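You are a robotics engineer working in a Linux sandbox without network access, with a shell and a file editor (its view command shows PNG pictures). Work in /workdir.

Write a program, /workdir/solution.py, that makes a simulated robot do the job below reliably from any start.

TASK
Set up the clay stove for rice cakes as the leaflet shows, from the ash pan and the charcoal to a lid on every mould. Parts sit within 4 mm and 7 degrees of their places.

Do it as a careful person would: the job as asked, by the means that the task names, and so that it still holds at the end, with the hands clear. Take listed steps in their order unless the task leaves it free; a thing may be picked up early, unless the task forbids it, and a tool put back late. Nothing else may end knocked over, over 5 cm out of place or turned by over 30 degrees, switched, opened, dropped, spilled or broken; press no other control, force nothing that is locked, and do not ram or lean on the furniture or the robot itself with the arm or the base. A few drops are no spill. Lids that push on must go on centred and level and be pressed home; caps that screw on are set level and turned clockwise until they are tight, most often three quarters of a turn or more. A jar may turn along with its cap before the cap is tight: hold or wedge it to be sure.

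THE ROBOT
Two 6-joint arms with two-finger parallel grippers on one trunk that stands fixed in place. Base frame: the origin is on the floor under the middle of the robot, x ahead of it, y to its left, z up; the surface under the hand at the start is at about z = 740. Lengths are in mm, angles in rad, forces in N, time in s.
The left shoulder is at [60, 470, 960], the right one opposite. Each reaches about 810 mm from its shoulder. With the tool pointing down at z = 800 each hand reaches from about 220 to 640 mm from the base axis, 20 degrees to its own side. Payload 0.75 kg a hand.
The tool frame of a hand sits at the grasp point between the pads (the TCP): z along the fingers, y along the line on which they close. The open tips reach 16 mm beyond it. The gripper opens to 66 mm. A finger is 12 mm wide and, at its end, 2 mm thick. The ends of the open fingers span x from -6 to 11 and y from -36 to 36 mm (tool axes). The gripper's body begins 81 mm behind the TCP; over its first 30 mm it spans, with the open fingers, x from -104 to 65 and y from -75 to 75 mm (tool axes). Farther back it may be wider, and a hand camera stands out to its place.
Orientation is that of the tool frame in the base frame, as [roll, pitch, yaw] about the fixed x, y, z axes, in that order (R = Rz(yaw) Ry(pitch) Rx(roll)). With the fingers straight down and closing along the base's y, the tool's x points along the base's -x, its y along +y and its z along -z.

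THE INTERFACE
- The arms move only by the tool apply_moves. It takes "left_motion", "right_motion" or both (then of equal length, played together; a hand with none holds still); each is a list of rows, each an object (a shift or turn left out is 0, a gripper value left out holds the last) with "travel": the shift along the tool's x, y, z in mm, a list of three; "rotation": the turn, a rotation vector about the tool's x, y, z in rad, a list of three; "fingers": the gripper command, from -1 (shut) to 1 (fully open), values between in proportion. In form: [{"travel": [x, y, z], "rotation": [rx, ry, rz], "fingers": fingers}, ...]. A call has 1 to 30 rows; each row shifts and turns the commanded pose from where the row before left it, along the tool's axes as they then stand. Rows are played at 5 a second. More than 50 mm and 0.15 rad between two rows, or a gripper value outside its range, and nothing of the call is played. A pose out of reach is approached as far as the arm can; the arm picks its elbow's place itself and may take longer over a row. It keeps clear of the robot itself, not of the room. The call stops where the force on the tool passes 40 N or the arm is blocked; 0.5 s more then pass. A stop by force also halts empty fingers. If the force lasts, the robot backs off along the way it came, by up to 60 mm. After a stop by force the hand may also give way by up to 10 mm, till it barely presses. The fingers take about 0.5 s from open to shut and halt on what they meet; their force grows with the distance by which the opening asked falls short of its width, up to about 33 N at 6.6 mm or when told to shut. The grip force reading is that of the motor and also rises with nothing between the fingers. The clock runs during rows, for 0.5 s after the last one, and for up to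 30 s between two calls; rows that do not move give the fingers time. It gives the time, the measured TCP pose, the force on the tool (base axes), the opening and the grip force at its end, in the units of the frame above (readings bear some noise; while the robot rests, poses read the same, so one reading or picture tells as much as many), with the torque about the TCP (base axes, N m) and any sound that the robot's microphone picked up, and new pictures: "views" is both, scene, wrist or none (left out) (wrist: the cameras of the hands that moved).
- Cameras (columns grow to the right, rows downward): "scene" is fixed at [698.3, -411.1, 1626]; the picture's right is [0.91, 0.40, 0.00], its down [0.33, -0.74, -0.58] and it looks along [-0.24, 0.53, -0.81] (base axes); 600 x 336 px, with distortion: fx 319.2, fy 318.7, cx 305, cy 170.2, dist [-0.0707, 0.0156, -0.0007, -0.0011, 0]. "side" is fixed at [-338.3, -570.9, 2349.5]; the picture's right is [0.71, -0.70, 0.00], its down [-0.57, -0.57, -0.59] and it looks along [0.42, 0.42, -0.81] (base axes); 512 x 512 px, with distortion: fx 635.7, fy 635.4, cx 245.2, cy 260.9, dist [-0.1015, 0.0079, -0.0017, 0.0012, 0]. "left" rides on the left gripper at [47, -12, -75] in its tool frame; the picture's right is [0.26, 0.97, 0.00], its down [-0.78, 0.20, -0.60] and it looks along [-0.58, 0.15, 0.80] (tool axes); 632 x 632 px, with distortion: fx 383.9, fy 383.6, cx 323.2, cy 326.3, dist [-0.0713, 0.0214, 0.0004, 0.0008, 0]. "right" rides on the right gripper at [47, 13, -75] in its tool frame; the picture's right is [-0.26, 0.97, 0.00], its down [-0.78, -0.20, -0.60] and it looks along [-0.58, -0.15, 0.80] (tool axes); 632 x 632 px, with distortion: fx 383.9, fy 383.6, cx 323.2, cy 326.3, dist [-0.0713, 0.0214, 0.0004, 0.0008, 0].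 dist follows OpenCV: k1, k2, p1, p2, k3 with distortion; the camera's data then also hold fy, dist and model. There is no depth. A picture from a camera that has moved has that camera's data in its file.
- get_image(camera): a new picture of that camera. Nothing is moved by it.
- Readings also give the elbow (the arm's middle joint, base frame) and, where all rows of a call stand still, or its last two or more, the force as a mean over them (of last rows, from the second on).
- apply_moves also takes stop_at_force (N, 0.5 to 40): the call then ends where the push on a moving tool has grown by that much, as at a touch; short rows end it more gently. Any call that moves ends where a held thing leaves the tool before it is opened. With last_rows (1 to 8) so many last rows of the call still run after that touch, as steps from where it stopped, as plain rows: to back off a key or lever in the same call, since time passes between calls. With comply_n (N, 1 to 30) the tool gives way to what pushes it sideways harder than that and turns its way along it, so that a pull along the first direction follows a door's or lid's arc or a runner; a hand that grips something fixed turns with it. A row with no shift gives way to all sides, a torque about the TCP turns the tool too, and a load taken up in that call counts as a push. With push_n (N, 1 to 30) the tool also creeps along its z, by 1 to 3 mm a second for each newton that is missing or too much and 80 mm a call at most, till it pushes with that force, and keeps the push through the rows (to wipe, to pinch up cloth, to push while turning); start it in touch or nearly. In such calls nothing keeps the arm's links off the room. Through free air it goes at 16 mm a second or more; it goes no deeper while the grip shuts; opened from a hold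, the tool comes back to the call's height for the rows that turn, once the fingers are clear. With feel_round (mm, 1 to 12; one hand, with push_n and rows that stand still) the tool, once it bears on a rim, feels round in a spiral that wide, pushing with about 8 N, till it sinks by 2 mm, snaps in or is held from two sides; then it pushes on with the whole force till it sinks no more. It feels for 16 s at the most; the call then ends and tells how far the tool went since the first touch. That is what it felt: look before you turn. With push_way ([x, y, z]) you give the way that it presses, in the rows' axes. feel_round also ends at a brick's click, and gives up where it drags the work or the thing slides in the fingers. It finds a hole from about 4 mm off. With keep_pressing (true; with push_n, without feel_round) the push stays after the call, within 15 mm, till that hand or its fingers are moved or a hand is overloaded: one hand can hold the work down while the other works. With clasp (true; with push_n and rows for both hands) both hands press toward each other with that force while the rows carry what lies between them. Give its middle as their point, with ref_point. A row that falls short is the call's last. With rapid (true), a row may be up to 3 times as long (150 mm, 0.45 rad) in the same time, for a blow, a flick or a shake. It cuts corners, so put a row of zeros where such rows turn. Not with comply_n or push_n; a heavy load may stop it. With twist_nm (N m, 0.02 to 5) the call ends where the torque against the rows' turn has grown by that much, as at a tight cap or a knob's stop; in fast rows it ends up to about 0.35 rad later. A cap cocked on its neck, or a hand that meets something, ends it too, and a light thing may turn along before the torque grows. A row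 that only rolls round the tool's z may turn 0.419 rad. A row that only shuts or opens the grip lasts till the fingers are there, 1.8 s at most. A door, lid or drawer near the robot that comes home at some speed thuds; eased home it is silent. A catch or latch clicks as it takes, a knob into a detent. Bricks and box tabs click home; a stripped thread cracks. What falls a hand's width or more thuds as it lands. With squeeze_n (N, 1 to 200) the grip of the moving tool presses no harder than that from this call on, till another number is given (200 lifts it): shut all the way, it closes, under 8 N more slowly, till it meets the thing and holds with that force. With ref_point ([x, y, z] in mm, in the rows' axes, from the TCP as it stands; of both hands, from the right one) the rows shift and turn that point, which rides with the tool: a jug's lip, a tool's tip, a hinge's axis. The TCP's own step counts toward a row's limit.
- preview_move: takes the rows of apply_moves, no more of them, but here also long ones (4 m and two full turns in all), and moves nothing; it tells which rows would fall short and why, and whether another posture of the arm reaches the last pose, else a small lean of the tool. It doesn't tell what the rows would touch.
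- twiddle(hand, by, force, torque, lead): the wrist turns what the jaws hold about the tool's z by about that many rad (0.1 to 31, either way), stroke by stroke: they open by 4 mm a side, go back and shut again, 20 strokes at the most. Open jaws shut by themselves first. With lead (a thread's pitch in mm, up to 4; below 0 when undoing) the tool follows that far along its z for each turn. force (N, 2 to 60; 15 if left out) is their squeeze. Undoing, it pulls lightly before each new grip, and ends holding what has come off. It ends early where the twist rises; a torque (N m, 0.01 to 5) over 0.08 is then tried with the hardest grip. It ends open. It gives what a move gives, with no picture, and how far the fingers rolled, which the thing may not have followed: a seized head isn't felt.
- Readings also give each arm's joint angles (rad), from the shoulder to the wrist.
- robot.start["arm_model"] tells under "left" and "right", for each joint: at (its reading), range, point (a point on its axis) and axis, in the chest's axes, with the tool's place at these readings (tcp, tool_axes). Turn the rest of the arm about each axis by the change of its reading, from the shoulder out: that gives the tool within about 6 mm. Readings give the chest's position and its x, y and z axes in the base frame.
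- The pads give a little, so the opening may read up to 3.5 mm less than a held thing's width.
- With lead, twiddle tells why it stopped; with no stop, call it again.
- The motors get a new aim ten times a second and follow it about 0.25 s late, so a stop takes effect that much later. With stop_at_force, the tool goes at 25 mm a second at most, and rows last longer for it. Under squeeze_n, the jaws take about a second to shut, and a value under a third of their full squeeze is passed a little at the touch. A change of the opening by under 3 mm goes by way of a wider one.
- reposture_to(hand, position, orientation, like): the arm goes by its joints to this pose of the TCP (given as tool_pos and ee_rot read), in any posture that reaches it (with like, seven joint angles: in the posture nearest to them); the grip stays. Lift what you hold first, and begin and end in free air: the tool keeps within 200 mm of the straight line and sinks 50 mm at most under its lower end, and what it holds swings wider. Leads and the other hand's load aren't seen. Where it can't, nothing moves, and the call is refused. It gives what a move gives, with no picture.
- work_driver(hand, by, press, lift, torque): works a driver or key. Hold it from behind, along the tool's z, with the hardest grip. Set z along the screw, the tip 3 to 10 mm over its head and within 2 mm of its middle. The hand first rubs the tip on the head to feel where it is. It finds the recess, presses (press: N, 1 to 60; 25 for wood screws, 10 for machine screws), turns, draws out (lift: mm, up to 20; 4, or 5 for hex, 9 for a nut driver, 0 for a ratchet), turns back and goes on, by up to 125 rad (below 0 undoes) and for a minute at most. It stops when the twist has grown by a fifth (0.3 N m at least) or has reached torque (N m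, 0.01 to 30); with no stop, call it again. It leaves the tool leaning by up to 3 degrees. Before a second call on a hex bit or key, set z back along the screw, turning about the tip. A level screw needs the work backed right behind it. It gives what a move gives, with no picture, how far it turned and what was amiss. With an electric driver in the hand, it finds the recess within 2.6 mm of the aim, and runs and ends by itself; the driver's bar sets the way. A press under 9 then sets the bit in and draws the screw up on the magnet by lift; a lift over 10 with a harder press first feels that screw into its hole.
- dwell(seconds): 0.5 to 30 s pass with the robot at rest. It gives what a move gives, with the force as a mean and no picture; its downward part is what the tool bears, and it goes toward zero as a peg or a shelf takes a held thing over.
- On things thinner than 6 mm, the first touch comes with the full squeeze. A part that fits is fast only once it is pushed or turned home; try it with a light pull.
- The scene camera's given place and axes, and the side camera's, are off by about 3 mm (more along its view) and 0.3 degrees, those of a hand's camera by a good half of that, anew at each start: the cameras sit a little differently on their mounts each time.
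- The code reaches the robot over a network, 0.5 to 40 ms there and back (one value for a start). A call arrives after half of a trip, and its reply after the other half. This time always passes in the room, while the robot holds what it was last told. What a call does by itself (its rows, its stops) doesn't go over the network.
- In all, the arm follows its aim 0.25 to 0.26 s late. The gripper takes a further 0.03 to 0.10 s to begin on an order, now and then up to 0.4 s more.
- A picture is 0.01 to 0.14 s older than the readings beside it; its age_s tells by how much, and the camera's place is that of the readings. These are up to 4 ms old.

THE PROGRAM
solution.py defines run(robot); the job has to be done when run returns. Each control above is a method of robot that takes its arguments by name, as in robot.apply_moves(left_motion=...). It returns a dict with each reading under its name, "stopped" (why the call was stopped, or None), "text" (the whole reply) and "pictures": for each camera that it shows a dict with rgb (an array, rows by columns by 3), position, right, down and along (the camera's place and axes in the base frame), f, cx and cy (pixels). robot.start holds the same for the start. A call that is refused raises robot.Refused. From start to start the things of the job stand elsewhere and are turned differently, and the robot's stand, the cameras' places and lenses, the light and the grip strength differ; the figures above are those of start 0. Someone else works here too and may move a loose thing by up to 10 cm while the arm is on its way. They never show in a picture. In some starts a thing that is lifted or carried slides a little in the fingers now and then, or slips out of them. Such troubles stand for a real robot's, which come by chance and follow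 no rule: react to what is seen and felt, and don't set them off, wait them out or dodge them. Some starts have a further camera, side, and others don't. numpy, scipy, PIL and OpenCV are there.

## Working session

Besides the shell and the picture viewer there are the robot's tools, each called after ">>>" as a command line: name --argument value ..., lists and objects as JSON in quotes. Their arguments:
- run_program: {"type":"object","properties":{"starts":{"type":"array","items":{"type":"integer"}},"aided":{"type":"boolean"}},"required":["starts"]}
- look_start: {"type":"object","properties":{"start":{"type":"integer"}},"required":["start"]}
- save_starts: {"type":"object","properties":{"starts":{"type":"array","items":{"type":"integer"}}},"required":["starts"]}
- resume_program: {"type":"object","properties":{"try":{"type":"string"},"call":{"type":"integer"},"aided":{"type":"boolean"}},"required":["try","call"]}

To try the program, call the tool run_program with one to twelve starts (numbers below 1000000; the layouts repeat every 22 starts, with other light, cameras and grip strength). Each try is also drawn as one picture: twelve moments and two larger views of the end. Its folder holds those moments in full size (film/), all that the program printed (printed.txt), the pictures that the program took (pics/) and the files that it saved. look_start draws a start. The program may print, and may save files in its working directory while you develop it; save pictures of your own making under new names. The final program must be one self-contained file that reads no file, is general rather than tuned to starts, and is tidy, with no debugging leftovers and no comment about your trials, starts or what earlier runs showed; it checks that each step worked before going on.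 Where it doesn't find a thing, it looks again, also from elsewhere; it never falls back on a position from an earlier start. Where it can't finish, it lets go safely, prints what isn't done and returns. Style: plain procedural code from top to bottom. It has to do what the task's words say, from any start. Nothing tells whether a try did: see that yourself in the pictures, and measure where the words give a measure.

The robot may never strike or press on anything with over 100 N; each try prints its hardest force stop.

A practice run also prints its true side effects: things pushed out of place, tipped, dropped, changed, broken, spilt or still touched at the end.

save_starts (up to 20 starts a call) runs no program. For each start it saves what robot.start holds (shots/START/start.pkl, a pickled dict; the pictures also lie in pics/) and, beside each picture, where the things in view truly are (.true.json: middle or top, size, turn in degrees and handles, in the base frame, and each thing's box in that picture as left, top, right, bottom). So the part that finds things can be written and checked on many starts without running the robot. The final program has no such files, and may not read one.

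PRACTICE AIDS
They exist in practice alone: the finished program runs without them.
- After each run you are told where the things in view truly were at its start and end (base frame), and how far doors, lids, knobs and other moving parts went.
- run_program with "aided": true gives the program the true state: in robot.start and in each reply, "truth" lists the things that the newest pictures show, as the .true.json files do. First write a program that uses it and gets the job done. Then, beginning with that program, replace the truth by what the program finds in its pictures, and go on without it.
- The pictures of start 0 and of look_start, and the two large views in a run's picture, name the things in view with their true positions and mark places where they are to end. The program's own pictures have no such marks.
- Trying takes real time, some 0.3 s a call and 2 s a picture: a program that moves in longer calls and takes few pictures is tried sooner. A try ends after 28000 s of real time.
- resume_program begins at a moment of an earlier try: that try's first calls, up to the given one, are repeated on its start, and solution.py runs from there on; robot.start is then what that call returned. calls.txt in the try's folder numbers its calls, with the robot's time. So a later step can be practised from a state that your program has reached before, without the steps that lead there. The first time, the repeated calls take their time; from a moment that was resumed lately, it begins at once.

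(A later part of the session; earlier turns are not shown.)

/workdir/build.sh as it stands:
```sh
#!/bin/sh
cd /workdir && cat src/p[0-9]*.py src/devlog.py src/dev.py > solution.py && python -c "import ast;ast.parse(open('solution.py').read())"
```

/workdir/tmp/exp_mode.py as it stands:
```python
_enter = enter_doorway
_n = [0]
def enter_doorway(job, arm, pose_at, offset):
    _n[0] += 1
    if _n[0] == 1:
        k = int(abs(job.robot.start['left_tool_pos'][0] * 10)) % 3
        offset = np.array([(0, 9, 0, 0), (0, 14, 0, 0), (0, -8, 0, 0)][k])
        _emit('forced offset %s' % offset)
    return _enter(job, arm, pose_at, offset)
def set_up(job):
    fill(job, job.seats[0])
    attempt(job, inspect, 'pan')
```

>>> run_program --starts '[169,175,176,177,178,179]' --aided true

```text
start 169: the program ran to its end; ended at 140 s after 65 calls; force stops 0; side effects: none; picture: runs/038_start169/film.png
truly, at the start (base frame, mm): clay stove middle [487.0, 246.0, 800.0], turned -91.0 degrees; ash pan middle [286.0, 441.0, 756.0], turned -167.0 degrees; charcoal basket middle [288.0, 706.0, 768.0], turned -103.0 degrees; mould plate middle [502.0, 583.0, 745.0], turned -97.0 degrees; clay mould middle [244.0, 300.0, 751.0], turned 171.0 degrees; mould lid middle [370.0, -59.0, 757.0], turned -163.0 degrees; clay mould middle [235.0, -91.0, 751.0], turned 14.0 degrees; mould lid middle [358.0, 43.0, 757.0], turned -104.0 degrees; clay mould middle [633.0, -175.0, 751.0], turned 121.0 degrees; mould lid middle [545.0, -297.0, 757.0], turned 146.0 degrees; clay mould middle [455.0, 64.0, 751.0], turned -86.0 degrees; mould lid middle [257.0, 77.0, 757.0], turned 15.0 degrees; clay mould middle [516.0, -15.0, 751.0], turned 12.0 degrees; mould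 lid middle [537.0, 70.0, 757.0], turned -90.0 degrees; clay mould middle [667.0, 79.0, 751.0], turned 103.0 degrees; mould lid middle [527.0, -113.0, 757.0], turned -119.0 degrees
truly, at the end (base frame, mm): clay stove middle [452.0, 271.0, 800.0], turned -149.0 degrees; ash pan middle [415.0, 336.0, 764.0], turned -150.0 degrees; charcoal basket middle [288.0, 706.0, 768.0], turned -103.0 degrees; mould plate middle [502.0, 583.0, 745.0], turned -97.0 degrees; clay mould middle [244.0, 300.0, 751.0], turned 171.0 degrees; mould lid middle [370.0, -59.0, 757.0], turned -163.0 degrees; clay mould middle [235.0, -91.0, 751.0], turned 14.0 degrees; mould lid middle [358.0, 43.0, 757.0], turned -104.0 degrees; clay mould middle [633.0, -175.0, 751.0], turned 121.0 degrees; mould lid middle [545.0, -297.0, 757.0], turned 146.0 degrees; clay mould middle [455.0, 64.0, 751.0], turned -86.0 degrees; mould lid middle [257.0, 77.0, 757.0], turned 15.0 degrees; clay mould middle [516.0, -15.0, 751.0], turned 12.0 degrees; mould lid middle [537.0, 70.0, 757.0], turned -90.0 degrees; clay mould middle [667.0, 79.0, 751.0], turned 103.0 degrees; mould lid middle [527.0, -113.0, 757.0], turned -119.0 degrees
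Not done: 1 plate, 1 basket, 7 mould, 7 lid
clock 139.6 calls 66

start 175: the program ran to its end; ended at 221 s after 94 calls; force stops 0; side effects: none; picture: runs/038_start175/film.png
truly, at the start (base frame, mm): clay stove middle [436.0, 341.0, 800.0], turned -90.0 degrees; ash pan middle [239.0, 452.0, 756.0], turned 180.0 degrees; charcoal basket middle [308.0, 822.0, 768.0], turned 78.0 degrees; mould plate middle [480.0, 610.0, 745.0], turned -90.0 degrees; clay mould middle [261.0, 160.0, 751.0], turned -108.0 degrees; mould lid middle [247.0, 291.0, 757.0], turned 146.0 degrees; clay mould middle [275.0, -61.0, 751.0], turned -94.0 degrees; mould lid middle [361.0, 144.0, 757.0], turned 25.0 degrees; clay mould middle [421.0, -183.0, 751.0], turned 21.0 degrees; mould lid middle [292.0, 26.0, 757.0], turned -110.0 degrees; clay mould middle [674.0, 149.0, 751.0], turned 30.0 degrees; mould lid middle [440.0, 23.0, 757.0], turned -87.0 degrees; clay mould middle [522.0, -10.0, 751.0], turned -92.0 degrees; mould lid middle [660.0, 252.0, 757.0], turned -82.0 degrees; clay mould middle [527.0, -166.0, 751.0], turned 27.0 degrees; mould lid middle [552.0, 166.0, 757.0], turned 97.0 degrees
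truly, at the end (base frame, mm): clay stove middle [452.0, 340.0, 800.0], turned -166.0 degrees; ash pan middle [435.0, 413.0, 764.0], turned -166.0 degrees; charcoal basket middle [308.0, 822.0, 768.0], turned 78.0 degrees; mould plate middle [455.0, 719.0, 745.0], turned -135.0 degrees; clay mould middle [261.0, 160.0, 751.0], turned -108.0 degrees; mould lid middle [247.0, 291.0, 757.0], turned 146.0 degrees; clay mould middle [275.0, -61.0, 751.0], turned -94.0 degrees; mould lid middle [361.0, 144.0, 757.0], turned 25.0 degrees; clay mould middle [421.0, -183.0, 751.0], turned 21.0 degrees; mould lid middle [292.0, 26.0, 757.0], turned -110.0 degrees; clay mould middle [674.0, 149.0, 751.0], turned 30.0 degrees; mould lid middle [440.0, 23.0, 757.0], turned -87.0 degrees; clay mould middle [522.0, -10.0, 751.0], turned -92.0 degrees; mould lid middle [660.0, 252.0, 757.0], turned -82.0 degrees; clay mould middle [527.0, -166.0, 751.0], turned 27.0 degrees; mould lid middle [552.0, 166.0, 757.0], turned 97.0 degrees
the pan is not where it was seen
Not done: 1 plate, 1 basket, 7 mould, 7 lid
clock 221.0 calls 95

start 176: the program ran to its end; ended at 201 s after 99 calls; force stops 0; side effects: none; picture: runs/038_start176/film.png
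truly, at the start (base frame, mm): clay stove middle [486.0, 277.0, 800.0], turned -85.0 degrees; ash pan middle [273.0, 493.0, 756.0], turned -6.0 degrees; charcoal basket middle [261.0, 692.0, 768.0], turned 138.0 degrees; mould plate middle [491.0, 609.0, 745.0], turned -77.0 degrees; clay mould middle [270.0, 266.0, 751.0], turned -61.0 degrees; mould lid middle [258.0, -22.0, 757.0], turned -52.0 degrees; clay mould middle [278.0, -109.0, 751.0], turned -95.0 degrees; mould lid middle [260.0, 166.0, 757.0], turned -103.0 degrees; clay mould middle [346.0, -4.0, 751.0], turned -86.0 degrees; mould lid middle [399.0, -139.0, 757.0], turned -101.0 degrees; clay mould middle [360.0, 84.0, 751.0], turned -92.0 degrees; mould lid middle [313.0, -196.0, 757.0], turned -81.0 degrees; clay mould middle [479.0, -47.0, 751.0], turned -42.0 degrees; mould lid middle [514.0, 69.0, 757.0], turned -90.0 degrees; clay mould middle [635.0, -81.0, 751.0], turned -171.0 degrees; mould lid middle [529.0, -198.0, 757.0], turned 41.0 degrees
truly, at the end (base frame, mm): clay stove middle [493.0, 300.0, 800.0], turned -161.0 degrees; ash pan middle [469.0, 371.0, 764.0], turned -160.0 degrees; charcoal basket middle [261.0, 692.0, 768.0], turned 138.0 degrees; mould plate middle [441.0, 685.0, 745.0], turned -45.0 degrees; clay mould middle [270.0, 266.0, 751.0], turned -61.0 degrees; mould lid middle [258.0, -22.0, 757.0], turned -52.0 degrees; clay mould middle [278.0, -109.0, 751.0], turned -95.0 degrees; mould lid middle [260.0, 166.0, 757.0], turned -103.0 degrees; clay mould middle [346.0, -4.0, 751.0], turned -86.0 degrees; mould lid middle [399.0, -139.0, 757.0], turned -101.0 degrees; clay mould middle [360.0, 84.0, 751.0], turned -92.0 degrees; mould lid middle [313.0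, -196.0, 757.0], turned -81.0 degrees; clay mould middle [479.0, -47.0, 751.0], turned -42.0 degrees; mould lid middle [514.0, 69.0, 757.0], turned -90.0 degrees; clay mould middle [635.0, -81.0, 751.0], turned -171.0 degrees; mould lid middle [529.0, -198.0, 757.0], turned 41.0 degrees
Not done: 1 plate, 1 basket, 7 mould, 7 lid
clock 200.7 calls 100

start 177: the program ran to its end; ended at 219 s after 107 calls; force stops 0; side effects: none; picture: runs/038_start177/film.png
truly, at the start (base frame, mm): clay stove middle [467.0, 16.0, 800.0], turned 92.0 degrees; ash pan middle [272.0, 227.0, 756.0], turned 1.0 degrees; charcoal basket middle [269.0, 510.0, 768.0], turned -78.0 degrees; mould plate middle [494.0, 368.0, 745.0], turned 74.0 degrees; clay mould middle [242.0, -152.0, 751.0], turned 28.0 degrees; mould lid middle [260.0, -241.0, 757.0], turned -179.0 degrees; clay mould middle [271.0, -360.0, 751.0], turned -8.0 degrees; mould lid middle [444.0, -186.0, 757.0], turned 7.0 degrees; clay mould middle [340.0, -161.0, 751.0], turned 90.0 degrees; mould lid middle [318.0, -509.0, 757.0], turned 25.0 degrees; clay mould middle [453.0, -284.0, 751.0], turned 127.0 degrees; mould lid middle [541.0, -458.0, 757.0], turned 80.0 degrees; clay mould middle [716.0, -219.0, 751.0], turned 87.0 degrees; mould lid middle [531.0, -180.0, 757.0], turned -98.0 degrees; clay mould middle [627.0, -269.0, 751.0], turned -101.0 degrees; mould lid middle [450.0, -383.0, 757.0], turned -31.0 degrees
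truly, at the end (base frame, mm): clay stove middle [456.0, 54.0, 800.0], turned 167.0 degrees; ash pan middle [474.0, 127.0, 764.0], turned 167.0 degrees; charcoal basket middle [269.0, 510.0, 768.0], turned -78.0 degrees; mould plate middle [445.0, 504.0, 745.0], turned 135.0 degrees; clay mould middle [242.0, -152.0, 751.0], turned 28.0 degrees; mould lid middle [260.0, -241.0, 757.0], turned -179.0 degrees; clay mould middle [271.0, -360.0, 751.0], turned -8.0 degrees; mould lid middle [444.0, -186.0, 757.0], turned 7.0 degrees; clay mould middle [340.0, -161.0, 751.0], turned 90.0 degrees; mould lid middle [318.0, -509.0, 757.0], turned 25.0 degrees; clay mould middle [453.0, -284.0, 751.0], turned 127.0 degrees; mould lid middle [541.0, -458.0, 757.0], turned 80.0 degrees; clay mould middle [716.0, -219.0, 751.0], turned 87.0 degrees; mould lid middle [531.0, -180.0, 757.0], turned -98.0 degrees; clay mould middle [627.0, -269.0, 751.0], turned -101.0 degrees; mould lid middle [450.0, -383.0, 757.0], turned -31.0 degrees
Not done: 1 plate, 1 basket, 7 mould, 7 lid
clock 219.1 calls 108

start 178: the program ran to its end; ended at 189 s after 93 calls; force stops 0; side effects: none; picture: runs/038_start178/film.png
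truly, at the start (base frame, mm): clay stove middle [492.0, 214.0, 800.0], turned -95.0 degrees; ash pan middle [280.0, 388.0, 756.0], turned 6.0 degrees; charcoal basket middle [299.0, 718.0, 768.0], turned -2.0 degrees; mould plate middle [516.0, 522.0, 745.0], turned -88.0 degrees; clay mould middle [247.0, 102.0, 751.0], turned -93.0 degrees; mould lid middle [252.0, -83.0, 757.0], turned 26.0 degrees; clay mould middle [300.0, -262.0, 751.0], turned -7.0 degrees; mould lid middle [350.0, -27.0, 757.0], turned 145.0 degrees; clay mould middle [551.0, -218.0, 751.0], turned 150.0 degrees; mould lid middle [239.0, 20.0, 757.0], turned -84.0 degrees; clay mould middle [251.0, 243.0, 751.0], turned 11.0 degrees; mould lid middle [452.0, -96.0, 757.0], turned 27.0 degrees; clay mould middle [661.0, -113.0, 751.0], turned 76.0 degrees; mould lid middle [643.0, 17.0, 757.0], turned 39.0 degrees; clay mould middle [486.0, 15.0, 751.0], turned -110.0 degrees; mould lid middle [349.0, -151.0, 757.0], turned 52.0 degrees
truly, at the end (base frame, mm): clay stove middle [490.0, 253.0, 800.0], turned -45.0 degrees; ash pan middle [439.0, 199.0, 764.0], turned -44.0 degrees; charcoal basket middle [299.0, 718.0, 768.0], turned -2.0 degrees; mould plate middle [516.0, 522.0, 745.0], turned -88.0 degrees; clay mould middle [247.0, 102.0, 751.0], turned -93.0 degrees; mould lid middle [252.0, -83.0, 757.0], turned 26.0 degrees; clay mould middle [300.0, -262.0, 751.0], turned -7.0 degrees; mould lid middle [350.0, -27.0, 757.0], turned 145.0 degrees; clay mould middle [551.0, -218.0, 751.0], turned 150.0 degrees; mould lid middle [239.0, 20.0, 757.0], turned -84.0 degrees; clay mould middle [251.0, 243.0, 751.0], turned 11.0 degrees; mould lid middle [452.0, -96.0, 757.0], turned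 27.0 degrees; clay mould middle [661.0, -113.0, 751.0], turned 76.0 degrees; mould lid middle [643.0, 17.0, 757.0], turned 39.0 degrees; clay mould middle [486.0, 15.0, 751.0], turned -110.0 degrees; mould lid middle [349.0, -151.0, 757.0], turned 52.0 degrees
the pan slipped out of the fingers
Not done: 1 plate, 1 basket, 7 mould, 7 lid
clock 189.1 calls 94

start 179: the program ran to its end; ended at 221 s after 96 calls; force stops 0; side effects: none; picture: runs/038_start179/film.png
truly, at the start (base frame, mm): clay stove middle [484.0, 375.0, 800.0], turned 87.0 degrees; ash pan middle [293.0, 634.0, 756.0], turned 8.0 degrees; charcoal basket middle [279.0, 886.0, 768.0], turned -154.0 degrees; mould plate middle [483.0, 667.0, 745.0], turned -88.0 degrees; clay mould middle [279.0, 281.0, 751.0], turned -164.0 degrees; mould lid middle [266.0, 45.0, 757.0], turned -121.0 degrees; clay mould middle [279.0, -92.0, 751.0], turned 87.0 degrees; mould lid middle [342.0, 188.0, 757.0], turned -67.0 degrees; clay mould middle [355.0, 68.0, 751.0], turned -91.0 degrees; mould lid middle [432.0, 74.0, 757.0], turned -86.0 degrees; clay mould middle [276.0, 396.0, 751.0], turned -70.0 degrees; mould lid middle [597.0, -141.0, 757.0], turned -56.0 degrees; clay mould middle [557.0, -19.0, 751.0], turned -85.0 degrees; mould lid middle [520.0, 175.0, 757.0], turned -87.0 degrees; clay mould middle [445.0, -17.0, 751.0], turned 158.0 degrees; mould lid middle [653.0, 91.0, 757.0], turned -141.0 degrees
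truly, at the end (base frame, mm): clay stove middle [480.0, 375.0, 800.0], turned -25.0 degrees; ash pan middle [450.0, 307.0, 764.0], turned -24.0 degrees; charcoal basket middle [279.0, 886.0, 768.0], turned -154.0 degrees; mould plate middle [483.0, 667.0, 745.0], turned -88.0 degrees; clay mould middle [279.0, 281.0, 751.0], turned -164.0 degrees; mould lid middle [266.0, 45.0, 757.0], turned -121.0 degrees; clay mould middle [279.0, -92.0, 751.0], turned 87.0 degrees; mould lid middle [269.0, 492.0, 757.0], turned -7.0 degrees; clay mould middle [355.0, 68.0, 751.0], turned -91.0 degrees; mould lid middle [432.0, 74.0, 757.0], turned -86.0 degrees; clay mould middle [276.0, 396.0, 751.0], turned -70.0 degrees; mould lid middle [597.0, -141.0, 757.0], turned -56.0 degrees; clay mould middle [557.0, -19.0, 751.0], turned -85.0 degrees; mould lid middle [520.0, 175.0, 757.0], turned -87.0 degrees; clay mould middle [445.0, -17.0, 751.0], turned 158.0 degrees; mould lid middle [653.0, 91.0, 757.0], turned -141.0 degrees
Not done: 1 plate, 1 basket, 7 mould, 7 lid
clock 220.8 calls 97
```

```bash
cd /workdir; rm tmp/exp_mode.py; for d in runs/038_*; do echo == $d; grep -E 'forced|shove|  in |home|!!|sits' $d/dev.txt | grep -v drag | cut -c1-160; done
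```

```text
== runs/038_start169
38 forced offset [ 0 14  0  0]
43   shove 35 0.80:6.4 0.80:7.3 0.80:8.3 0.49:19.5
43   in [ 0 14  0  0] [117.1  10.4  -0.7] [-2.8, 14.4, -3.0]
55   shove 22 1.00:1.4 1.00:1.7 1.00:2.0 0.59:13.0
55   in [0. 0. 0. 0.] [105.1  -0.1   3. ] [0.5, 2.4, 0.8]
56   shove 18 1.00:1.5 1.00:1.8 1.00:2.0 0.56:12.8
56   in [0. 0. 0. 0.] [86.2  0.6  2.1] [-7.7, -2.5, 2.7]
57   home [-1.3  0.2  0.2] [-18.8, 8.6, 10.9]
62   sits pan [-1.9 -1.   1.9] astray 8.9 lean 0.2 turn -0.6 L t14 [st74 pa75] S0.76
63   sits pan [-2.1 -1.2  1.6] astray 9.2 lean 0.1 turn -0.6 L t24 [st80 pa88] S0.89
65 !! Not done: 1 plate, 1 basket, 7 mould, 7 lid
== runs/038_start175
60 !! the pan is not where it was seen
73 forced offset [ 0 14  0  0]
78   shove 35 0.77:0.6 0.77:1.6 0.46:15.6 0.29:23.2
78   in [ 0 14  0  0] [119.7  13.3  -2.1] [3.6, 21.3, -4.0]
84   shove 23 1.00:-0.1 1.00:0.2 1.00:0.5 0.61:11.8
84   in [0. 0. 0. 0.] [105.9   2.1   0.7] [7.9, 5.4, -5.5]
85   shove 19 1.00:-0.1 1.00:0.1 0.53:8.5 0.47:22.4
85   in [0. 0. 0. 0.] [87.9 -0.6  1.2] [-7.2, -3.3, 1.8]
86   home [ 0.8 -0.6 -1.8] [-2.2, 9.8, 10.2]
91   sits pan [-2.3 -0.8  1.2] astray 8.8 lean 0.3 turn -0.2 L t15 [st74 pa73] S0.73
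92   sits pan [-2.3 -0.9  1.2] astray 8.9 lean 0.1 turn 0.1 L t25 [st83 pa88] S0.89
94 !! Not done: 1 plate, 1 basket, 7 mould, 7 lid
== runs/038_start176
78 forced offset [ 0 -8  0  0]
83   shove 23 1.00:0.7 1.00:1.0 1.00:1.3 0.70:12.3
83   in [ 0 -8  0  0] [118.   -7.8  -5.6] [1.8, 20.2, -5.2]
89   shove 22 1.00:-0.1 1.00:0.2 1.00:0.5 0.64:10.7
89   in [0. 0. 0. 0.] [104.8   1.    2.4] [7.7, 3.7, -6.3]
90   shove 18 1.00:-0.3 1.00:0.0 1.00:0.3 0.28:25.4
90   in [0. 0. 0. 0.] [87.2 -0.9  2.6] [-7.4, -0.3, 2.8]
91   home [-0.5 -2.1  0.1] [-16.1, 6.7, 9.2]
96   sits pan [-2.  -0.9  0.7] astray 8.8 lean 0.8 turn 0.1 L t15 [st70 pa73] S0.73
97   sits pan [-1.7 -1.   1.1] astray 8.9 lean 0.4 turn 0.3 L t25 [st79 pa88] S0.89
99 !! Not done: 1 plate, 1 basket, 7 mould, 7 lid
== runs/038_start177
83 forced offset [ 0 -8  0  0]
91   shove 26 0.96:-0.9 0.85:1.7 0.85:2.0 0.54:15.5
91   in [ 0 -8  0  0] [118.5  -6.7  -2.3] [11.9, 7.4, -4.6]
97   shove 29 0.86:-1.0 0.93:-0.7 0.79:2.2 0.48:14.9
97   in [0. 0. 0. 0.] [104.3   1.4   3.2] [11.9, -1.4, -7.1]
98   shove 22 0.77:-2.3 0.82:0.7 0.45:10.9 0.45:14.0
98   in [0. 0. 0. 0.] [86.6  0.   1.4] [-10.5, 2.9, 1.8]
99   home [0.5 0.6 0.7] [-9.7, 9.9, 5.2]
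104   sits pan [-0.2 -1.1  1.4] astray 8.8 lean 0.1 turn 0.2 L t15 [st68 pa84] S0.84
105   sits pan [-1.  -0.8  1.1] astray 8.5 lean 0.2 turn 0.5 L t25 [st82 pa88] S0.89
107 !! Not done: 1 plate, 1 basket, 7 mould, 7 lid
== runs/038_start178
45 !! the pan slipped out of the fingers
72 forced offset [0 9 0 0]
77   shove 33 0.79:0.8 0.82:1.8 0.52:10.2 0.52:12.7
77   in [0 9 0 0] [116.2   8.7   3.7] [-11.6, 7.5, 2.3]
83   shove 29 1.00:0.0 1.00:0.3 0.79:1.9 0.48:14.8
83   in [0. 0. 0. 0.] [104.2  -0.3   0.4] [-10.0, 16.4, 1.9]
84   shove 24 1.00:0.4 1.00:0.7 0.79:2.8 0.42:14.9
84   in [0. 0. 0. 0.] [89.3 -0.2  2.6] [5.5, -12.3, -6.0]
85   home [-2.2  0.4  1.5] [4.0, -12.2, -6.0]
90   sits pan [ 1.3 -0.9  1.2] astray 8.7 lean 0.4 turn 0.6 L t15 [st68 pa75] S0.76
91   sits pan [ 1.7 -1.6  1.5] astray 9.4 lean 0.2 turn 0.7 L t25 [st80 pa88] S0.89
93 !! Not done: 1 plate, 1 basket, 7 mould, 7 lid
== runs/038_start179
75 forced offset [ 0 14  0  0]
80   shove 32 0.75:-0.0 0.75:1.2 0.47:14.2 0.28:25.3
80   in [ 0 14  0  0] [117.   13.6   3.9] [-11.4, 4.1, 1.5]
86   shove 29 1.00:0.3 1.00:0.5 1.00:0.7 0.45:16.1
86   in [0. 0. 0. 0.] [105.   -1.    1.4] [-10.4, 11.0, 2.2]
87   shove 27 1.00:0.4 1.00:0.7 1.00:0.9 0.37:15.1
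87   in [0. 0. 0. 0.] [86.5  1.3  3.3] [6.7, -10.1, -6.0]
88   home [-1.4  0.8  1.9] [5.9, -9.3, -6.7]
93   sits pan [ 1.8 -0.8  1.2] astray 8.7 lean 0.4 turn 0.8 L t15 [st68 pa79] S0.80
94   sits pan [ 2.2 -1.6  1.5] astray 9.5 lean 0.2 turn 0.9 L t25 [st81 pa88] S0.89
96 !! Not done: 1 plate, 1 basket, 7 mould, 7 lid
```

```bash
cd /workdir; ls tmp/exp_mode.py 2>&1; rm -rf tmp/src_039; cp -r src tmp/src_039; ./build.sh; df -h /workdir | tail -1
```

```text
ls: cannot access 'tmp/exp_mode.py': No such file or directory
/dev/vda        252G   11G   71G  14% /
```

>>> run_program --starts '[183,184,185,186,187,188,189,190,191,192]' --aided true

```text
start 183: the program ran to its end; ended at 681 s after 386 calls; force stops 0; side effects: none; picture: runs/039_start183/film.png
truly, at the start (base frame, mm): clay stove middle [499.0, 285.0, 800.0], turned -90.0 degrees; ash pan middle [260.0, 596.0, 756.0], turned 3.0 degrees; charcoal basket middle [280.0, 810.0, 768.0], turned 9.0 degrees; mould plate middle [472.0, 689.0, 745.0], turned 89.0 degrees; clay mould middle [272.0, 111.0, 751.0], turned 93.0 degrees; mould lid middle [286.0, 10.0, 757.0], turned -61.0 degrees; clay mould middle [244.0, -94.0, 751.0], turned 97.0 degrees; mould lid middle [306.0, 385.0, 757.0], turned 112.0 degrees; clay mould middle [325.0, -101.0, 751.0], turned 102.0 degrees; mould lid middle [377.0, -189.0, 757.0], turned 62.0 degrees; clay mould middle [465.0, 63.0, 751.0], turned -90.0 degrees; mould lid middle [467.0, -170.0, 757.0], turned -168.0 degrees; clay mould middle [382.0, -8.0, 751.0], turned -161.0 degrees; mould lid middle [352.0, 108.0, 757.0], turned 95.0 degrees; clay mould middle [513.0, -28.0, 751.0], turned 84.0 degrees; mould lid middle [667.0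, 55.0, 757.0], turned 91.0 degrees
truly, at the end (base frame, mm): clay stove middle [502.0, 340.0, 800.0], turned -151.0 degrees; ash pan middle [468.0, 406.0, 764.0], turned -151.0 degrees; charcoal basket middle [503.0, 340.0, 812.0], turned -67.0 degrees; mould plate middle [503.0, 339.0, 857.0], turned 29.0 degrees; clay mould middle [503.0, 340.0, 861.0], turned 136.0 degrees; mould lid middle [434.0, 340.0, 884.0], turned -17.0 degrees; clay mould middle [435.0, 340.0, 861.0], turned -84.0 degrees; mould lid middle [503.0, 340.0, 884.0], turned -35.0 degrees; clay mould middle [467.0, 282.0, 861.0], turned 86.0 degrees; mould lid middle [467.0, 282.0, 884.0], turned 121.0 degrees; clay mould middle [537.0, 397.0, 861.0], turned -31.0 degrees; mould lid middle [572.0, 339.0, 884.0], turned -93.0 degrees; clay mould middle [470.0, 399.0, 861.0], turned -133.0 degrees; mould lid middle [469.0, 400.0, 884.0], turned 139.0 degrees; clay mould middle [535.0, 281.0, 861.0], turned 86.0 degrees; mould lid middle [534.0, 281.0, 884.0], turned 154.0 degrees
The stove is set up.
clock 680.8 calls 387

start 184: the program ran to its end; ended at 735 s after 454 calls; force stops 0; side effects: none; picture: runs/039_start184/film.png
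truly, at the start (base frame, mm): clay stove middle [467.0, 348.0, 800.0], turned -92.0 degrees; ash pan middle [261.0, 509.0, 756.0], turned 10.0 degrees; charcoal basket middle [252.0, 721.0, 768.0], turned -67.0 degrees; mould plate middle [486.0, 700.0, 745.0], turned -106.0 degrees; clay mould middle [255.0, 325.0, 751.0], turned 30.0 degrees; mould lid middle [263.0, 78.0, 757.0], turned -63.0 degrees; clay mould middle [259.0, -74.0, 751.0], turned 155.0 degrees; mould lid middle [274.0, 225.0, 757.0], turned 90.0 degrees; clay mould middle [370.0, -35.0, 751.0], turned -163.0 degrees; mould lid middle [666.0, 83.0, 757.0], turned 101.0 degrees; clay mould middle [454.0, 159.0, 751.0], turned -70.0 degrees; mould lid middle [336.0, -232.0, 757.0], turned -103.0 degrees; clay mould middle [555.0, 26.0, 751.0], turned 15.0 degrees; mould lid middle [658.0, 243.0, 757.0], turned -128.0 degrees; clay mould middle [634.0, -77.0, 751.0], turned 100.0 degrees; mould lid middle [474.0, -159.0, 757.0], turned 96.0 degrees
truly, at the end (base frame, mm): clay stove middle [466.0, 390.0, 800.0], turned -149.0 degrees; ash pan middle [429.0, 454.0, 764.0], turned -148.0 degrees; charcoal basket middle [466.0, 389.0, 812.0], turned -125.0 degrees; mould plate middle [467.0, 390.0, 857.0], turned -148.0 degrees; clay mould middle [467.0, 390.0, 861.0], turned 47.0 degrees; mould lid middle [499.0, 449.0, 884.0], turned -1.0 degrees; clay mould middle [430.0, 448.0, 861.0], turned -99.0 degrees; mould lid middle [467.0, 389.0, 884.0], turned 137.0 degrees; clay mould middle [398.0, 387.0, 861.0], turned -86.0 degrees; mould lid middle [433.0, 330.0, 884.0], turned -14.0 degrees; clay mould middle [499.0, 450.0, 861.0], turned -9.0 degrees; mould lid middle [534.0, 391.0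, 884.0], turned -41.0 degrees; clay mould middle [434.0, 329.0, 861.0], turned -28.0 degrees; mould lid middle [398.0, 388.0, 884.0], turned -111.0 degrees; clay mould middle [534.0, 392.0, 861.0], turned -119.0 degrees; mould lid middle [503.0, 333.0, 884.0], turned 158.0 degrees
the lid has moved
the lid is not where it was seen
The stove is set up.
clock 735.4 calls 455

start 185: the program ran to its end; ended at 750 s after 448 calls; force stops 1, the hardest at 40 N; side effects: none; picture: runs/039_start185/film.png
truly, at the start (base frame, mm): clay stove middle [490.0, 314.0, 800.0], turned -87.0 degrees; ash pan middle [294.0, 614.0, 756.0], turned 2.0 degrees; charcoal basket middle [294.0, 822.0, 768.0], turned -71.0 degrees; mould plate middle [485.0, 600.0, 745.0], turned -96.0 degrees; clay mould middle [235.0, 273.0, 751.0], turned 60.0 degrees; mould lid middle [356.0, 115.0, 757.0], turned -94.0 degrees; clay mould middle [319.0, -56.0, 751.0], turned 147.0 degrees; mould lid middle [257.0, 459.0, 757.0], turned 104.0 degrees; clay mould middle [342.0, 32.0, 751.0], turned -80.0 degrees; mould lid middle [280.0, -192.0, 757.0], turned -2.0 degrees; clay mould middle [469.0, 118.0, 751.0], turned -87.0 degrees; mould lid middle [431.0, -248.0, 757.0], turned -69.0 degrees; clay mould middle [451.0, -31.0, 751.0], turned -110.0 degrees; mould lid middle [586.0, 124.0, 757.0], turned -35.0 degrees; clay mould middle [569.0, 14.0, 751.0], turned -44.0 degrees; mould lid middle [668.0, -49.0, 757.0], turned -59.0 degrees
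truly, at the end (base frame, mm): clay stove middle [488.0, 319.0, 800.0], turned -35.0 degrees; ash pan middle [447.0, 257.0, 764.0], turned -35.0 degrees; charcoal basket middle [488.0, 320.0, 812.0], turned -153.0 degrees; mould plate middle [487.0, 319.0, 857.0], turned -35.0 degrees; clay mould middle [488.0, 319.0, 861.0], turned -139.0 degrees; mould lid middle [420.0, 326.0, 884.0], turned -68.0 degrees; clay mould middle [516.0, 258.0, 861.0], turned -173.0 degrees; mould lid middle [487.0, 319.0, 884.0], turned 84.0 degrees; clay mould middle [419.0, 326.0, 861.0], turned -42.0 degrees; mould lid middle [556.0, 314.0, 884.0], turned 65.0 degrees; clay mould middle [448.0, 263.0, 861.0], turned -109.0 degrees; mould lid middle [526.0, 375.0, 884.0], turned 0.0 degrees; clay mould middle [556.0, 314.0, 861.0], turned -40.0 degrees; mould lid middle [516.0, 256.0, 884.0], turned -40.0 degrees; clay mould middle [525.0, 375.0, 861.0], turned -5.0 degrees; mould lid middle [675.0, 28.0, 757.0], turned -53.0 degrees
the lid is not where it was seen
no arm can bring the lid to its place
no arm can bring the lid to its place
no arm can bring the lid to its place
no arm can bring the lid to its place
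no arm can bring the lid to its place
no arm can bring the lid to its place
no arm can bring the lid to its place
no arm can bring the lid to its place
no arm can bring the lid to its place
no arm can bring the lid to its place
no arm can bring the lid to its place
no arm can bring the lid to its place
no arm can bring the lid to its place
no arm can bring the lid to its place
no arm can bring the lid to its place
the left arm was stopped: out of reach
Not done: 1 lid
clock 750.1 calls 449

start 186: the program ran to its end; ended at 705 s after 414 calls; force stops 0; side effects: none; picture: runs/039_start186/film.png
truly, at the start (base frame, mm): clay stove middle [492.0, 320.0, 800.0], turned -91.0 degrees; ash pan middle [277.0, 556.0, 756.0], turned -25.0 degrees; charcoal basket middle [289.0, 733.0, 768.0], turned -88.0 degrees; mould plate middle [488.0, 611.0, 745.0], turned -91.0 degrees; clay mould middle [266.0, 103.0, 751.0], turned -14.0 degrees; mould lid middle [256.0, -26.0, 757.0], turned -45.0 degrees; clay mould middle [555.0, -135.0, 751.0], turned 89.0 degrees; mould lid middle [477.0, 82.0, 757.0], turned 55.0 degrees; clay mould middle [358.0, 97.0, 751.0], turned 122.0 degrees; mould lid middle [291.0, -167.0, 757.0], turned 12.0 degrees; clay mould middle [301.0, 252.0, 751.0], turned 75.0 degrees; mould lid middle [368.0, -26.0, 757.0], turned -12.0 degrees; clay mould middle [709.0, 188.0, 751.0], turned -15.0 degrees; mould lid middle [501.0, -42.0, 757.0], turned -83.0 degrees; clay mould middle [598.0, 29.0, 751.0], turned -91.0 degrees; mould lid middle [389.0, -204.0, 757.0], turned 90.0 degrees
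truly, at the end (base frame, mm): clay stove middle [510.0, 345.0, 800.0], turned -151.0 degrees; ash pan middle [474.0, 411.0, 764.0], turned -151.0 degrees; charcoal basket middle [510.0, 345.0, 812.0], turned -148.0 degrees; mould plate middle [509.0, 345.0, 857.0], turned -150.0 degrees; clay mould middle [544.0, 403.0, 861.0], turned 61.0 degrees; mould lid middle [544.0, 403.0, 884.0], turned 14.0 degrees; clay mould middle [577.0, 345.0, 861.0], turned 116.0 degrees; mould lid middle [476.0, 405.0, 884.0], turned 85.0 degrees; clay mould middle [475.0, 405.0, 861.0], turned 167.0 degrees; mould lid middle [476.0, 286.0, 884.0], turned 57.0 degrees; clay mould middle [509.0, 346.0, 861.0], turned 104.0 degrees; mould lid middle [441.0, 347.0, 884.0], turned 28.0 degrees; clay mould middle [475.0, 287.0, 861.0], turned -139.0 degrees; mould lid middle [544.0, 285.0, 884.0], turned -17.0 degrees; clay mould middle [441.0, 347.0, 861.0], turned -42.0 degrees; mould lid middle [578.0, 345.0, 884.0], turned 134.0 degrees
the lid slipped out of the fingers
The stove is set up.
clock 705.3 calls 415

start 187: the program ran to its end; ended at 908 s after 513 calls; force stops 1, the hardest at 40 N; side effects: none; picture: runs/039_start187/film.png
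truly, at the start (base frame, mm): clay stove middle [465.0, 167.0, 800.0], turned -86.0 degrees; ash pan middle [270.0, 444.0, 756.0], turned 11.0 degrees; charcoal basket middle [281.0, 624.0, 768.0], turned -132.0 degrees; mould plate middle [497.0, 471.0, 745.0], turned -86.0 degrees; clay mould middle [278.0, 66.0, 751.0], turned -105.0 degrees; mould lid middle [304.0, -124.0, 757.0], turned 94.0 degrees; clay mould middle [561.0, -315.0, 751.0], turned -175.0 degrees; mould lid middle [271.0, 253.0, 757.0], turned -150.0 degrees; clay mould middle [276.0, -348.0, 751.0], turned 154.0 degrees; mould lid middle [271.0, -213.0, 757.0], turned 50.0 degrees; clay mould middle [386.0, -45.0, 751.0], turned -105.0 degrees; mould lid middle [401.0, -134.0, 757.0], turned 18.0 degrees; clay mould middle [494.0, -204.0, 751.0], turned 98.0 degrees; mould lid middle [654.0, -58.0, 757.0], turned -118.0 degrees; clay mould middle [511.0, -30.0, 751.0], turned -125.0 degrees; mould lid middle [637.0, -188.0, 757.0], turned 64.0 degrees
truly, at the end (base frame, mm): clay stove middle [467.0, 160.0, 800.0], turned -164.0 degrees; ash pan middle [447.0, 232.0, 764.0], turned -164.0 degrees; charcoal basket middle [467.0, 160.0, 812.0], turned 155.0 degrees; mould plate middle [467.0, 160.0, 857.0], turned -164.0 degrees; clay mould middle [467.0, 161.0, 861.0], turned -28.0 degrees; mould lid middle [449.0, 226.0, 884.0], turned 125.0 degrees; clay mould middle [534.0, 144.0, 861.0], turned -129.0 degrees; mould lid middle [467.0, 161.0, 884.0], turned -103.0 degrees; clay mould middle [419.0, 112.0, 861.0], turned 129.0 degrees; mould lid middle [418.0, 111.0, 884.0], turned -92.0 degrees; clay mould middle [515.0, 209.0, 861.0], turned -73.0 degrees; mould lid middle [401.0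, 177.0, 884.0], turned 51.0 degrees; clay mould middle [400.0, 177.0, 861.0], turned 160.0 degrees; mould lid middle [486.0, 95.0, 884.0], turned 0.0 degrees; clay mould middle [448.0, 226.0, 861.0], turned -33.0 degrees; mould lid middle [533.0, 145.0, 884.0], turned 156.0 degrees
the lid slipped out of the fingers
the lid is not where it was seen
the lid has swung in the fingers
The stove is set up.
clock 907.9 calls 514

start 188: the program ran to its end; ended at 778 s after 455 calls; force stops 0; side effects: none; picture: runs/039_start188/film.png
truly, at the start (base frame, mm): clay stove middle [476.0, 306.0, 800.0], turned -88.0 degrees; ash pan middle [281.0, 325.0, 756.0], turned 176.0 degrees; charcoal basket middle [337.0, 806.0, 768.0], turned 6.0 degrees; mould plate middle [430.0, 594.0, 745.0], turned -180.0 degrees; clay mould middle [257.0, 173.0, 751.0], turned 173.0 degrees; mould lid middle [262.0, 31.0, 757.0], turned -92.0 degrees; clay mould middle [602.0, -84.0, 751.0], turned -17.0 degrees; mould lid middle [357.0, 120.0, 757.0], turned -90.0 degrees; clay mould middle [256.0, -211.0, 751.0], turned 79.0 degrees; mould lid middle [395.0, -245.0, 757.0], turned -20.0 degrees; clay mould middle [433.0, 124.0, 751.0], turned -89.0 degrees; mould lid middle [349.0, 22.0, 757.0], turned -56.0 degrees; clay mould middle [445.0, -4.0, 751.0], turned 115.0 degrees; mould lid middle [533.0, 116.0, 757.0], turned -87.0 degrees; clay mould middle [702.0, 239.0, 751.0], turned -27.0 degrees; mould lid middle [575.0, 35.0, 757.0], turned -16.0 degrees
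truly, at the end (base frame, mm): clay stove middle [474.0, 350.0, 800.0], turned -44.0 degrees; ash pan middle [423.0, 295.0, 764.0], turned -44.0 degrees; charcoal basket middle [474.0, 350.0, 812.0], turned -53.0 degrees; mould plate middle [474.0, 349.0, 857.0], turned 135.0 degrees; clay mould middle [475.0, 349.0, 861.0], turned -171.0 degrees; mould lid middle [541.0, 333.0, 884.0], turned -46.0 degrees; clay mould middle [492.0, 285.0, 861.0], turned 59.0 degrees; mould lid middle [475.0, 350.0, 884.0], turned -60.0 degrees; clay mould middle [408.0, 366.0, 861.0], turned 95.0 degrees; mould lid middle [492.0, 285.0, 884.0], turned 86.0 degrees; clay mould middle [541.0, 333.0, 861.0], turned -58.0 degrees; mould lid middle [523.0, 399.0, 884.0], turned -55.0 degrees; clay mould middle [457.0, 413.0, 861.0], turned 126.0 degrees; mould lid middle [456.0, 414.0, 884.0], turned -78.0 degrees; clay mould middle [522.0, 398.0, 861.0], turned -42.0 degrees; mould lid middle [427.0, 301.0, 884.0], turned -29.0 degrees
the fingers missed the mould
the mould is not where it was seen
The stove is set up.
clock 777.5 calls 456

start 189: the program ran to its end; ended at 669 s after 400 calls; force stops 0; side effects: none; picture: runs/039_start189/film.png
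truly, at the start (base frame, mm): clay stove middle [468.0, 268.0, 800.0], turned -88.0 degrees; ash pan middle [289.0, 505.0, 756.0], turned 0.0 degrees; charcoal basket middle [267.0, 712.0, 768.0], turned 165.0 degrees; mould plate middle [481.0, 597.0, 745.0], turned -86.0 degrees; clay mould middle [291.0, 202.0, 751.0], turned 95.0 degrees; mould lid middle [257.0, 13.0, 757.0], turned 80.0 degrees; clay mould middle [252.0, -85.0, 751.0], turned -87.0 degrees; mould lid middle [391.0, 80.0, 757.0], turned -91.0 degrees; clay mould middle [345.0, -10.0, 751.0], turned -94.0 degrees; mould lid middle [364.0, -191.0, 757.0], turned 180.0 degrees; clay mould middle [486.0, 83.0, 751.0], turned 2.0 degrees; mould lid middle [640.0, 33.0, 757.0], turned -171.0 degrees; clay mould middle [347.0, -102.0, 751.0], turned 77.0 degrees; mould lid middle [446.0, -80.0, 757.0], turned -28.0 degrees; clay mould middle [539.0, -17.0, 751.0], turned -112.0 degrees; mould lid middle [554.0, -178.0, 757.0], turned 89.0 degrees
truly, at the end (base frame, mm): clay stove middle [476.0, 285.0, 800.0], turned -145.0 degrees; ash pan middle [435.0, 347.0, 764.0], turned -145.0 degrees; charcoal basket middle [477.0, 285.0, 812.0], turned 126.0 degrees; mould plate middle [476.0, 285.0, 857.0], turned -146.0 degrees; clay mould middle [477.0, 285.0, 861.0], turned -170.0 degrees; mould lid middle [506.0, 347.0, 884.0], turned 130.0 degrees; clay mould middle [408.0, 280.0, 861.0], turned 49.0 degrees; mould lid middle [437.0, 341.0, 884.0], turned -71.0 degrees; clay mould middle [505.0, 347.0, 861.0], turned -10.0 degrees; mould lid middle [515.0, 229.0, 884.0], turned -130.0 degrees; clay mould middle [437.0, 340.0, 861.0], turned 22.0 degrees; mould lid middle [447.0, 224.0, 884.0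], turned 124.0 degrees; clay mould middle [446.0, 224.0, 861.0], turned 68.0 degrees; mould lid middle [408.0, 279.0, 884.0], turned -7.0 degrees; clay mould middle [515.0, 229.0, 861.0], turned -91.0 degrees; mould lid middle [543.0, 289.0, 884.0], turned 158.0 degrees
the basket is not where it was seen
The stove is set up.
clock 669.3 calls 401

start 190: the program ran to its end; ended at 662 s after 401 calls; force stops 0; side effects: none; picture: runs/039_start190/film.png
truly, at the start (base frame, mm): clay stove middle [455.0, 295.0, 800.0], turned -90.0 degrees; ash pan middle [290.0, 570.0, 756.0], turned -16.0 degrees; charcoal basket middle [281.0, 783.0, 768.0], turned -95.0 degrees; mould plate middle [506.0, 622.0, 745.0], turned -93.0 degrees; clay mould middle [253.0, 353.0, 751.0], turned 167.0 degrees; mould lid middle [310.0, -122.0, 757.0], turned -2.0 degrees; clay mould middle [268.0, 211.0, 751.0], turned -114.0 degrees; mould lid middle [355.0, 97.0, 757.0], turned -34.0 degrees; clay mould middle [266.0, -24.0, 751.0], turned -92.0 degrees; mould lid middle [368.0, -18.0, 757.0], turned 79.0 degrees; clay mould middle [462.0, 107.0, 751.0], turned -94.0 degrees; mould lid middle [467.0, -1.0, 757.0], turned -120.0 degrees; clay mould middle [663.0, 126.0, 751.0], turned -25.0 degrees; mould lid middle [557.0, -177.0, 757.0], turned -73.0 degrees; clay mould middle [676.0, 238.0, 751.0], turned 22.0 degrees; mould lid middle [576.0, -78.0, 757.0], turned 76.0 degrees
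truly, at the end (base frame, mm): clay stove middle [455.0, 332.0, 800.0], turned -143.0 degrees; ash pan middle [411.0, 393.0, 764.0], turned -143.0 degrees; charcoal basket middle [456.0, 333.0, 812.0], turned -176.0 degrees; mould plate middle [454.0, 332.0, 857.0], turned -144.0 degrees; clay mould middle [455.0, 332.0, 861.0], turned -34.0 degrees; mould lid middle [428.0, 269.0, 884.0], turned 23.0 degrees; clay mould middle [482.0, 395.0, 861.0], turned -31.0 degrees; mould lid middle [482.0, 395.0, 884.0], turned 18.0 degrees; clay mould middle [414.0, 386.0, 861.0], turned -39.0 degrees; mould lid middle [413.0, 387.0, 884.0], turned 117.0 degrees; clay mould middle [388.0, 324.0, 861.0], turned -26.0 degrees; mould lid middle [388.0, 325.0, 884.0], turned -97.0 degrees; clay mould middle [495.0, 278.0, 861.0], turned -20.0 degrees; mould lid middle [522.0, 340.0, 884.0], turned -5.0 degrees; clay mould middle [427.0, 269.0, 861.0], turned -43.0 degrees; mould lid middle [496.0, 278.0, 884.0], turned 128.0 degrees
The stove is set up.
clock 662.2 calls 402

start 191: the program ran to its end; ended at 676 s after 380 calls; force stops 0; side effects: none; picture: runs/039_start191/film.png
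truly, at the start (base frame, mm): clay stove middle [487.0, 246.0, 800.0], turned -91.0 degrees; ash pan middle [286.0, 442.0, 756.0], turned -167.0 degrees; charcoal basket middle [288.0, 706.0, 768.0], turned -103.0 degrees; mould plate middle [502.0, 583.0, 745.0], turned -97.0 degrees; clay mould middle [244.0, 300.0, 751.0], turned 171.0 degrees; mould lid middle [370.0, -59.0, 757.0], turned -163.0 degrees; clay mould middle [235.0, -91.0, 751.0], turned 14.0 degrees; mould lid middle [358.0, 44.0, 757.0], turned -104.0 degrees; clay mould middle [633.0, -175.0, 751.0], turned 121.0 degrees; mould lid middle [545.0, -297.0, 757.0], turned 146.0 degrees; clay mould middle [455.0, 64.0, 751.0], turned -86.0 degrees; mould lid middle [257.0, 77.0, 757.0], turned 15.0 degrees; clay mould middle [516.0, -15.0, 751.0], turned 12.0 degrees; mould lid middle [537.0, 70.0, 757.0], turned -90.0 degrees; clay mould middle [667.0, 79.0, 751.0], turned 103.0 degrees; mould lid middle [527.0, -113.0, 757.0], turned -119.0 degrees
truly, at the end (base frame, mm): clay stove middle [448.0, 279.0, 800.0], turned -151.0 degrees; ash pan middle [412.0, 344.0, 764.0], turned -151.0 degrees; charcoal basket middle [448.0, 278.0, 812.0], turned -179.0 degrees; mould plate middle [448.0, 278.0, 857.0], turned -150.0 degrees; clay mould middle [448.0, 279.0, 861.0], turned -54.0 degrees; mould lid middle [415.0, 339.0, 884.0], turned -119.0 degrees; clay mould middle [415.0, 338.0, 861.0], turned 178.0 degrees; mould lid middle [484.0, 337.0, 884.0], turned -59.0 degrees; clay mould middle [515.0, 277.0, 861.0], turned -30.0 degrees; mould lid middle [516.0, 278.0, 884.0], turned -139.0 degrees; clay mould middle [483.0, 336.0, 861.0], turned -26.0 degrees; mould lid middle [449.0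, 280.0, 884.0], turned 45.0 degrees; clay mould middle [381.0, 277.0, 861.0], turned 63.0 degrees; mould lid middle [381.0, 278.0, 884.0], turned -71.0 degrees; clay mould middle [482.0, 219.0, 861.0], turned 45.0 degrees; mould lid middle [413.0, 220.0, 884.0], turned -60.0 degrees
The stove is set up.
clock 675.6 calls 381

start 192: the program ran to its end; ended at 834 s after 500 calls; force stops 0; side effects: none; picture: runs/039_start192/film.png
truly, at the start (base frame, mm): clay stove middle [441.0, 281.0, 800.0], turned -86.0 degrees; ash pan middle [243.0, 478.0, 756.0], turned 1.0 degrees; charcoal basket middle [284.0, 706.0, 768.0], turned 83.0 degrees; mould plate middle [487.0, 577.0, 745.0], turned -93.0 degrees; clay mould middle [248.0, 224.0, 751.0], turned 11.0 degrees; mould lid middle [271.0, 93.0, 757.0], turned -168.0 degrees; clay mould middle [343.0, -134.0, 751.0], turned -143.0 degrees; mould lid middle [523.0, -163.0, 757.0], turned -93.0 degrees; clay mould middle [325.0, -8.0, 751.0], turned -111.0 degrees; mould lid middle [393.0, -233.0, 757.0], turned -102.0 degrees; clay mould middle [645.0, 150.0, 751.0], turned -17.0 degrees; mould lid middle [417.0, 63.0, 757.0], turned -153.0 degrees; clay mould middle [446.0, -139.0, 751.0], turned -83.0 degrees; mould lid middle [626.0, -118.0, 757.0], turned 18.0 degrees; clay mould middle [541.0, 14.0, 751.0], turned -80.0 degrees; mould lid middle [442.0, -27.0, 757.0], turned 105.0 degrees
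truly, at the end (base frame, mm): clay stove middle [437.0, 284.0, 800.0], turned -164.0 degrees; ash pan middle [419.0, 356.0, 764.0], turned -164.0 degrees; charcoal basket middle [437.0, 284.0, 812.0], turned 8.0 degrees; mould plate middle [437.0, 283.0, 857.0], turned -164.0 degrees; clay mould middle [437.0, 284.0, 861.0], turned 101.0 degrees; mould lid middle [484.0, 332.0, 884.0], turned -123.0 degrees; clay mould middle [372.0, 300.0, 861.0], turned -86.0 degrees; mould lid middle [457.0, 217.0, 884.0], turned -33.0 degrees; clay mould middle [484.0, 333.0, 861.0], turned -51.0 degrees; mould lid middle [391.0, 235.0, 884.0], turned -41.0 degrees; clay mould middle [390.0, 234.0, 861.0], turned -91.0 degrees; mould lid middle [419.0, 349.0, 884.0], turned -123.0 degrees; clay mould middle [456.0, 218.0, 861.0], turned -40.0 degrees; mould lid middle [503.0, 267.0, 884.0], turned 78.0 degrees; clay mould middle [419.0, 348.0, 861.0], turned -64.0 degrees; mould lid middle [372.0, 300.0, 884.0], turned 127.0 degrees
The stove is set up.
clock 833.6 calls 501
```

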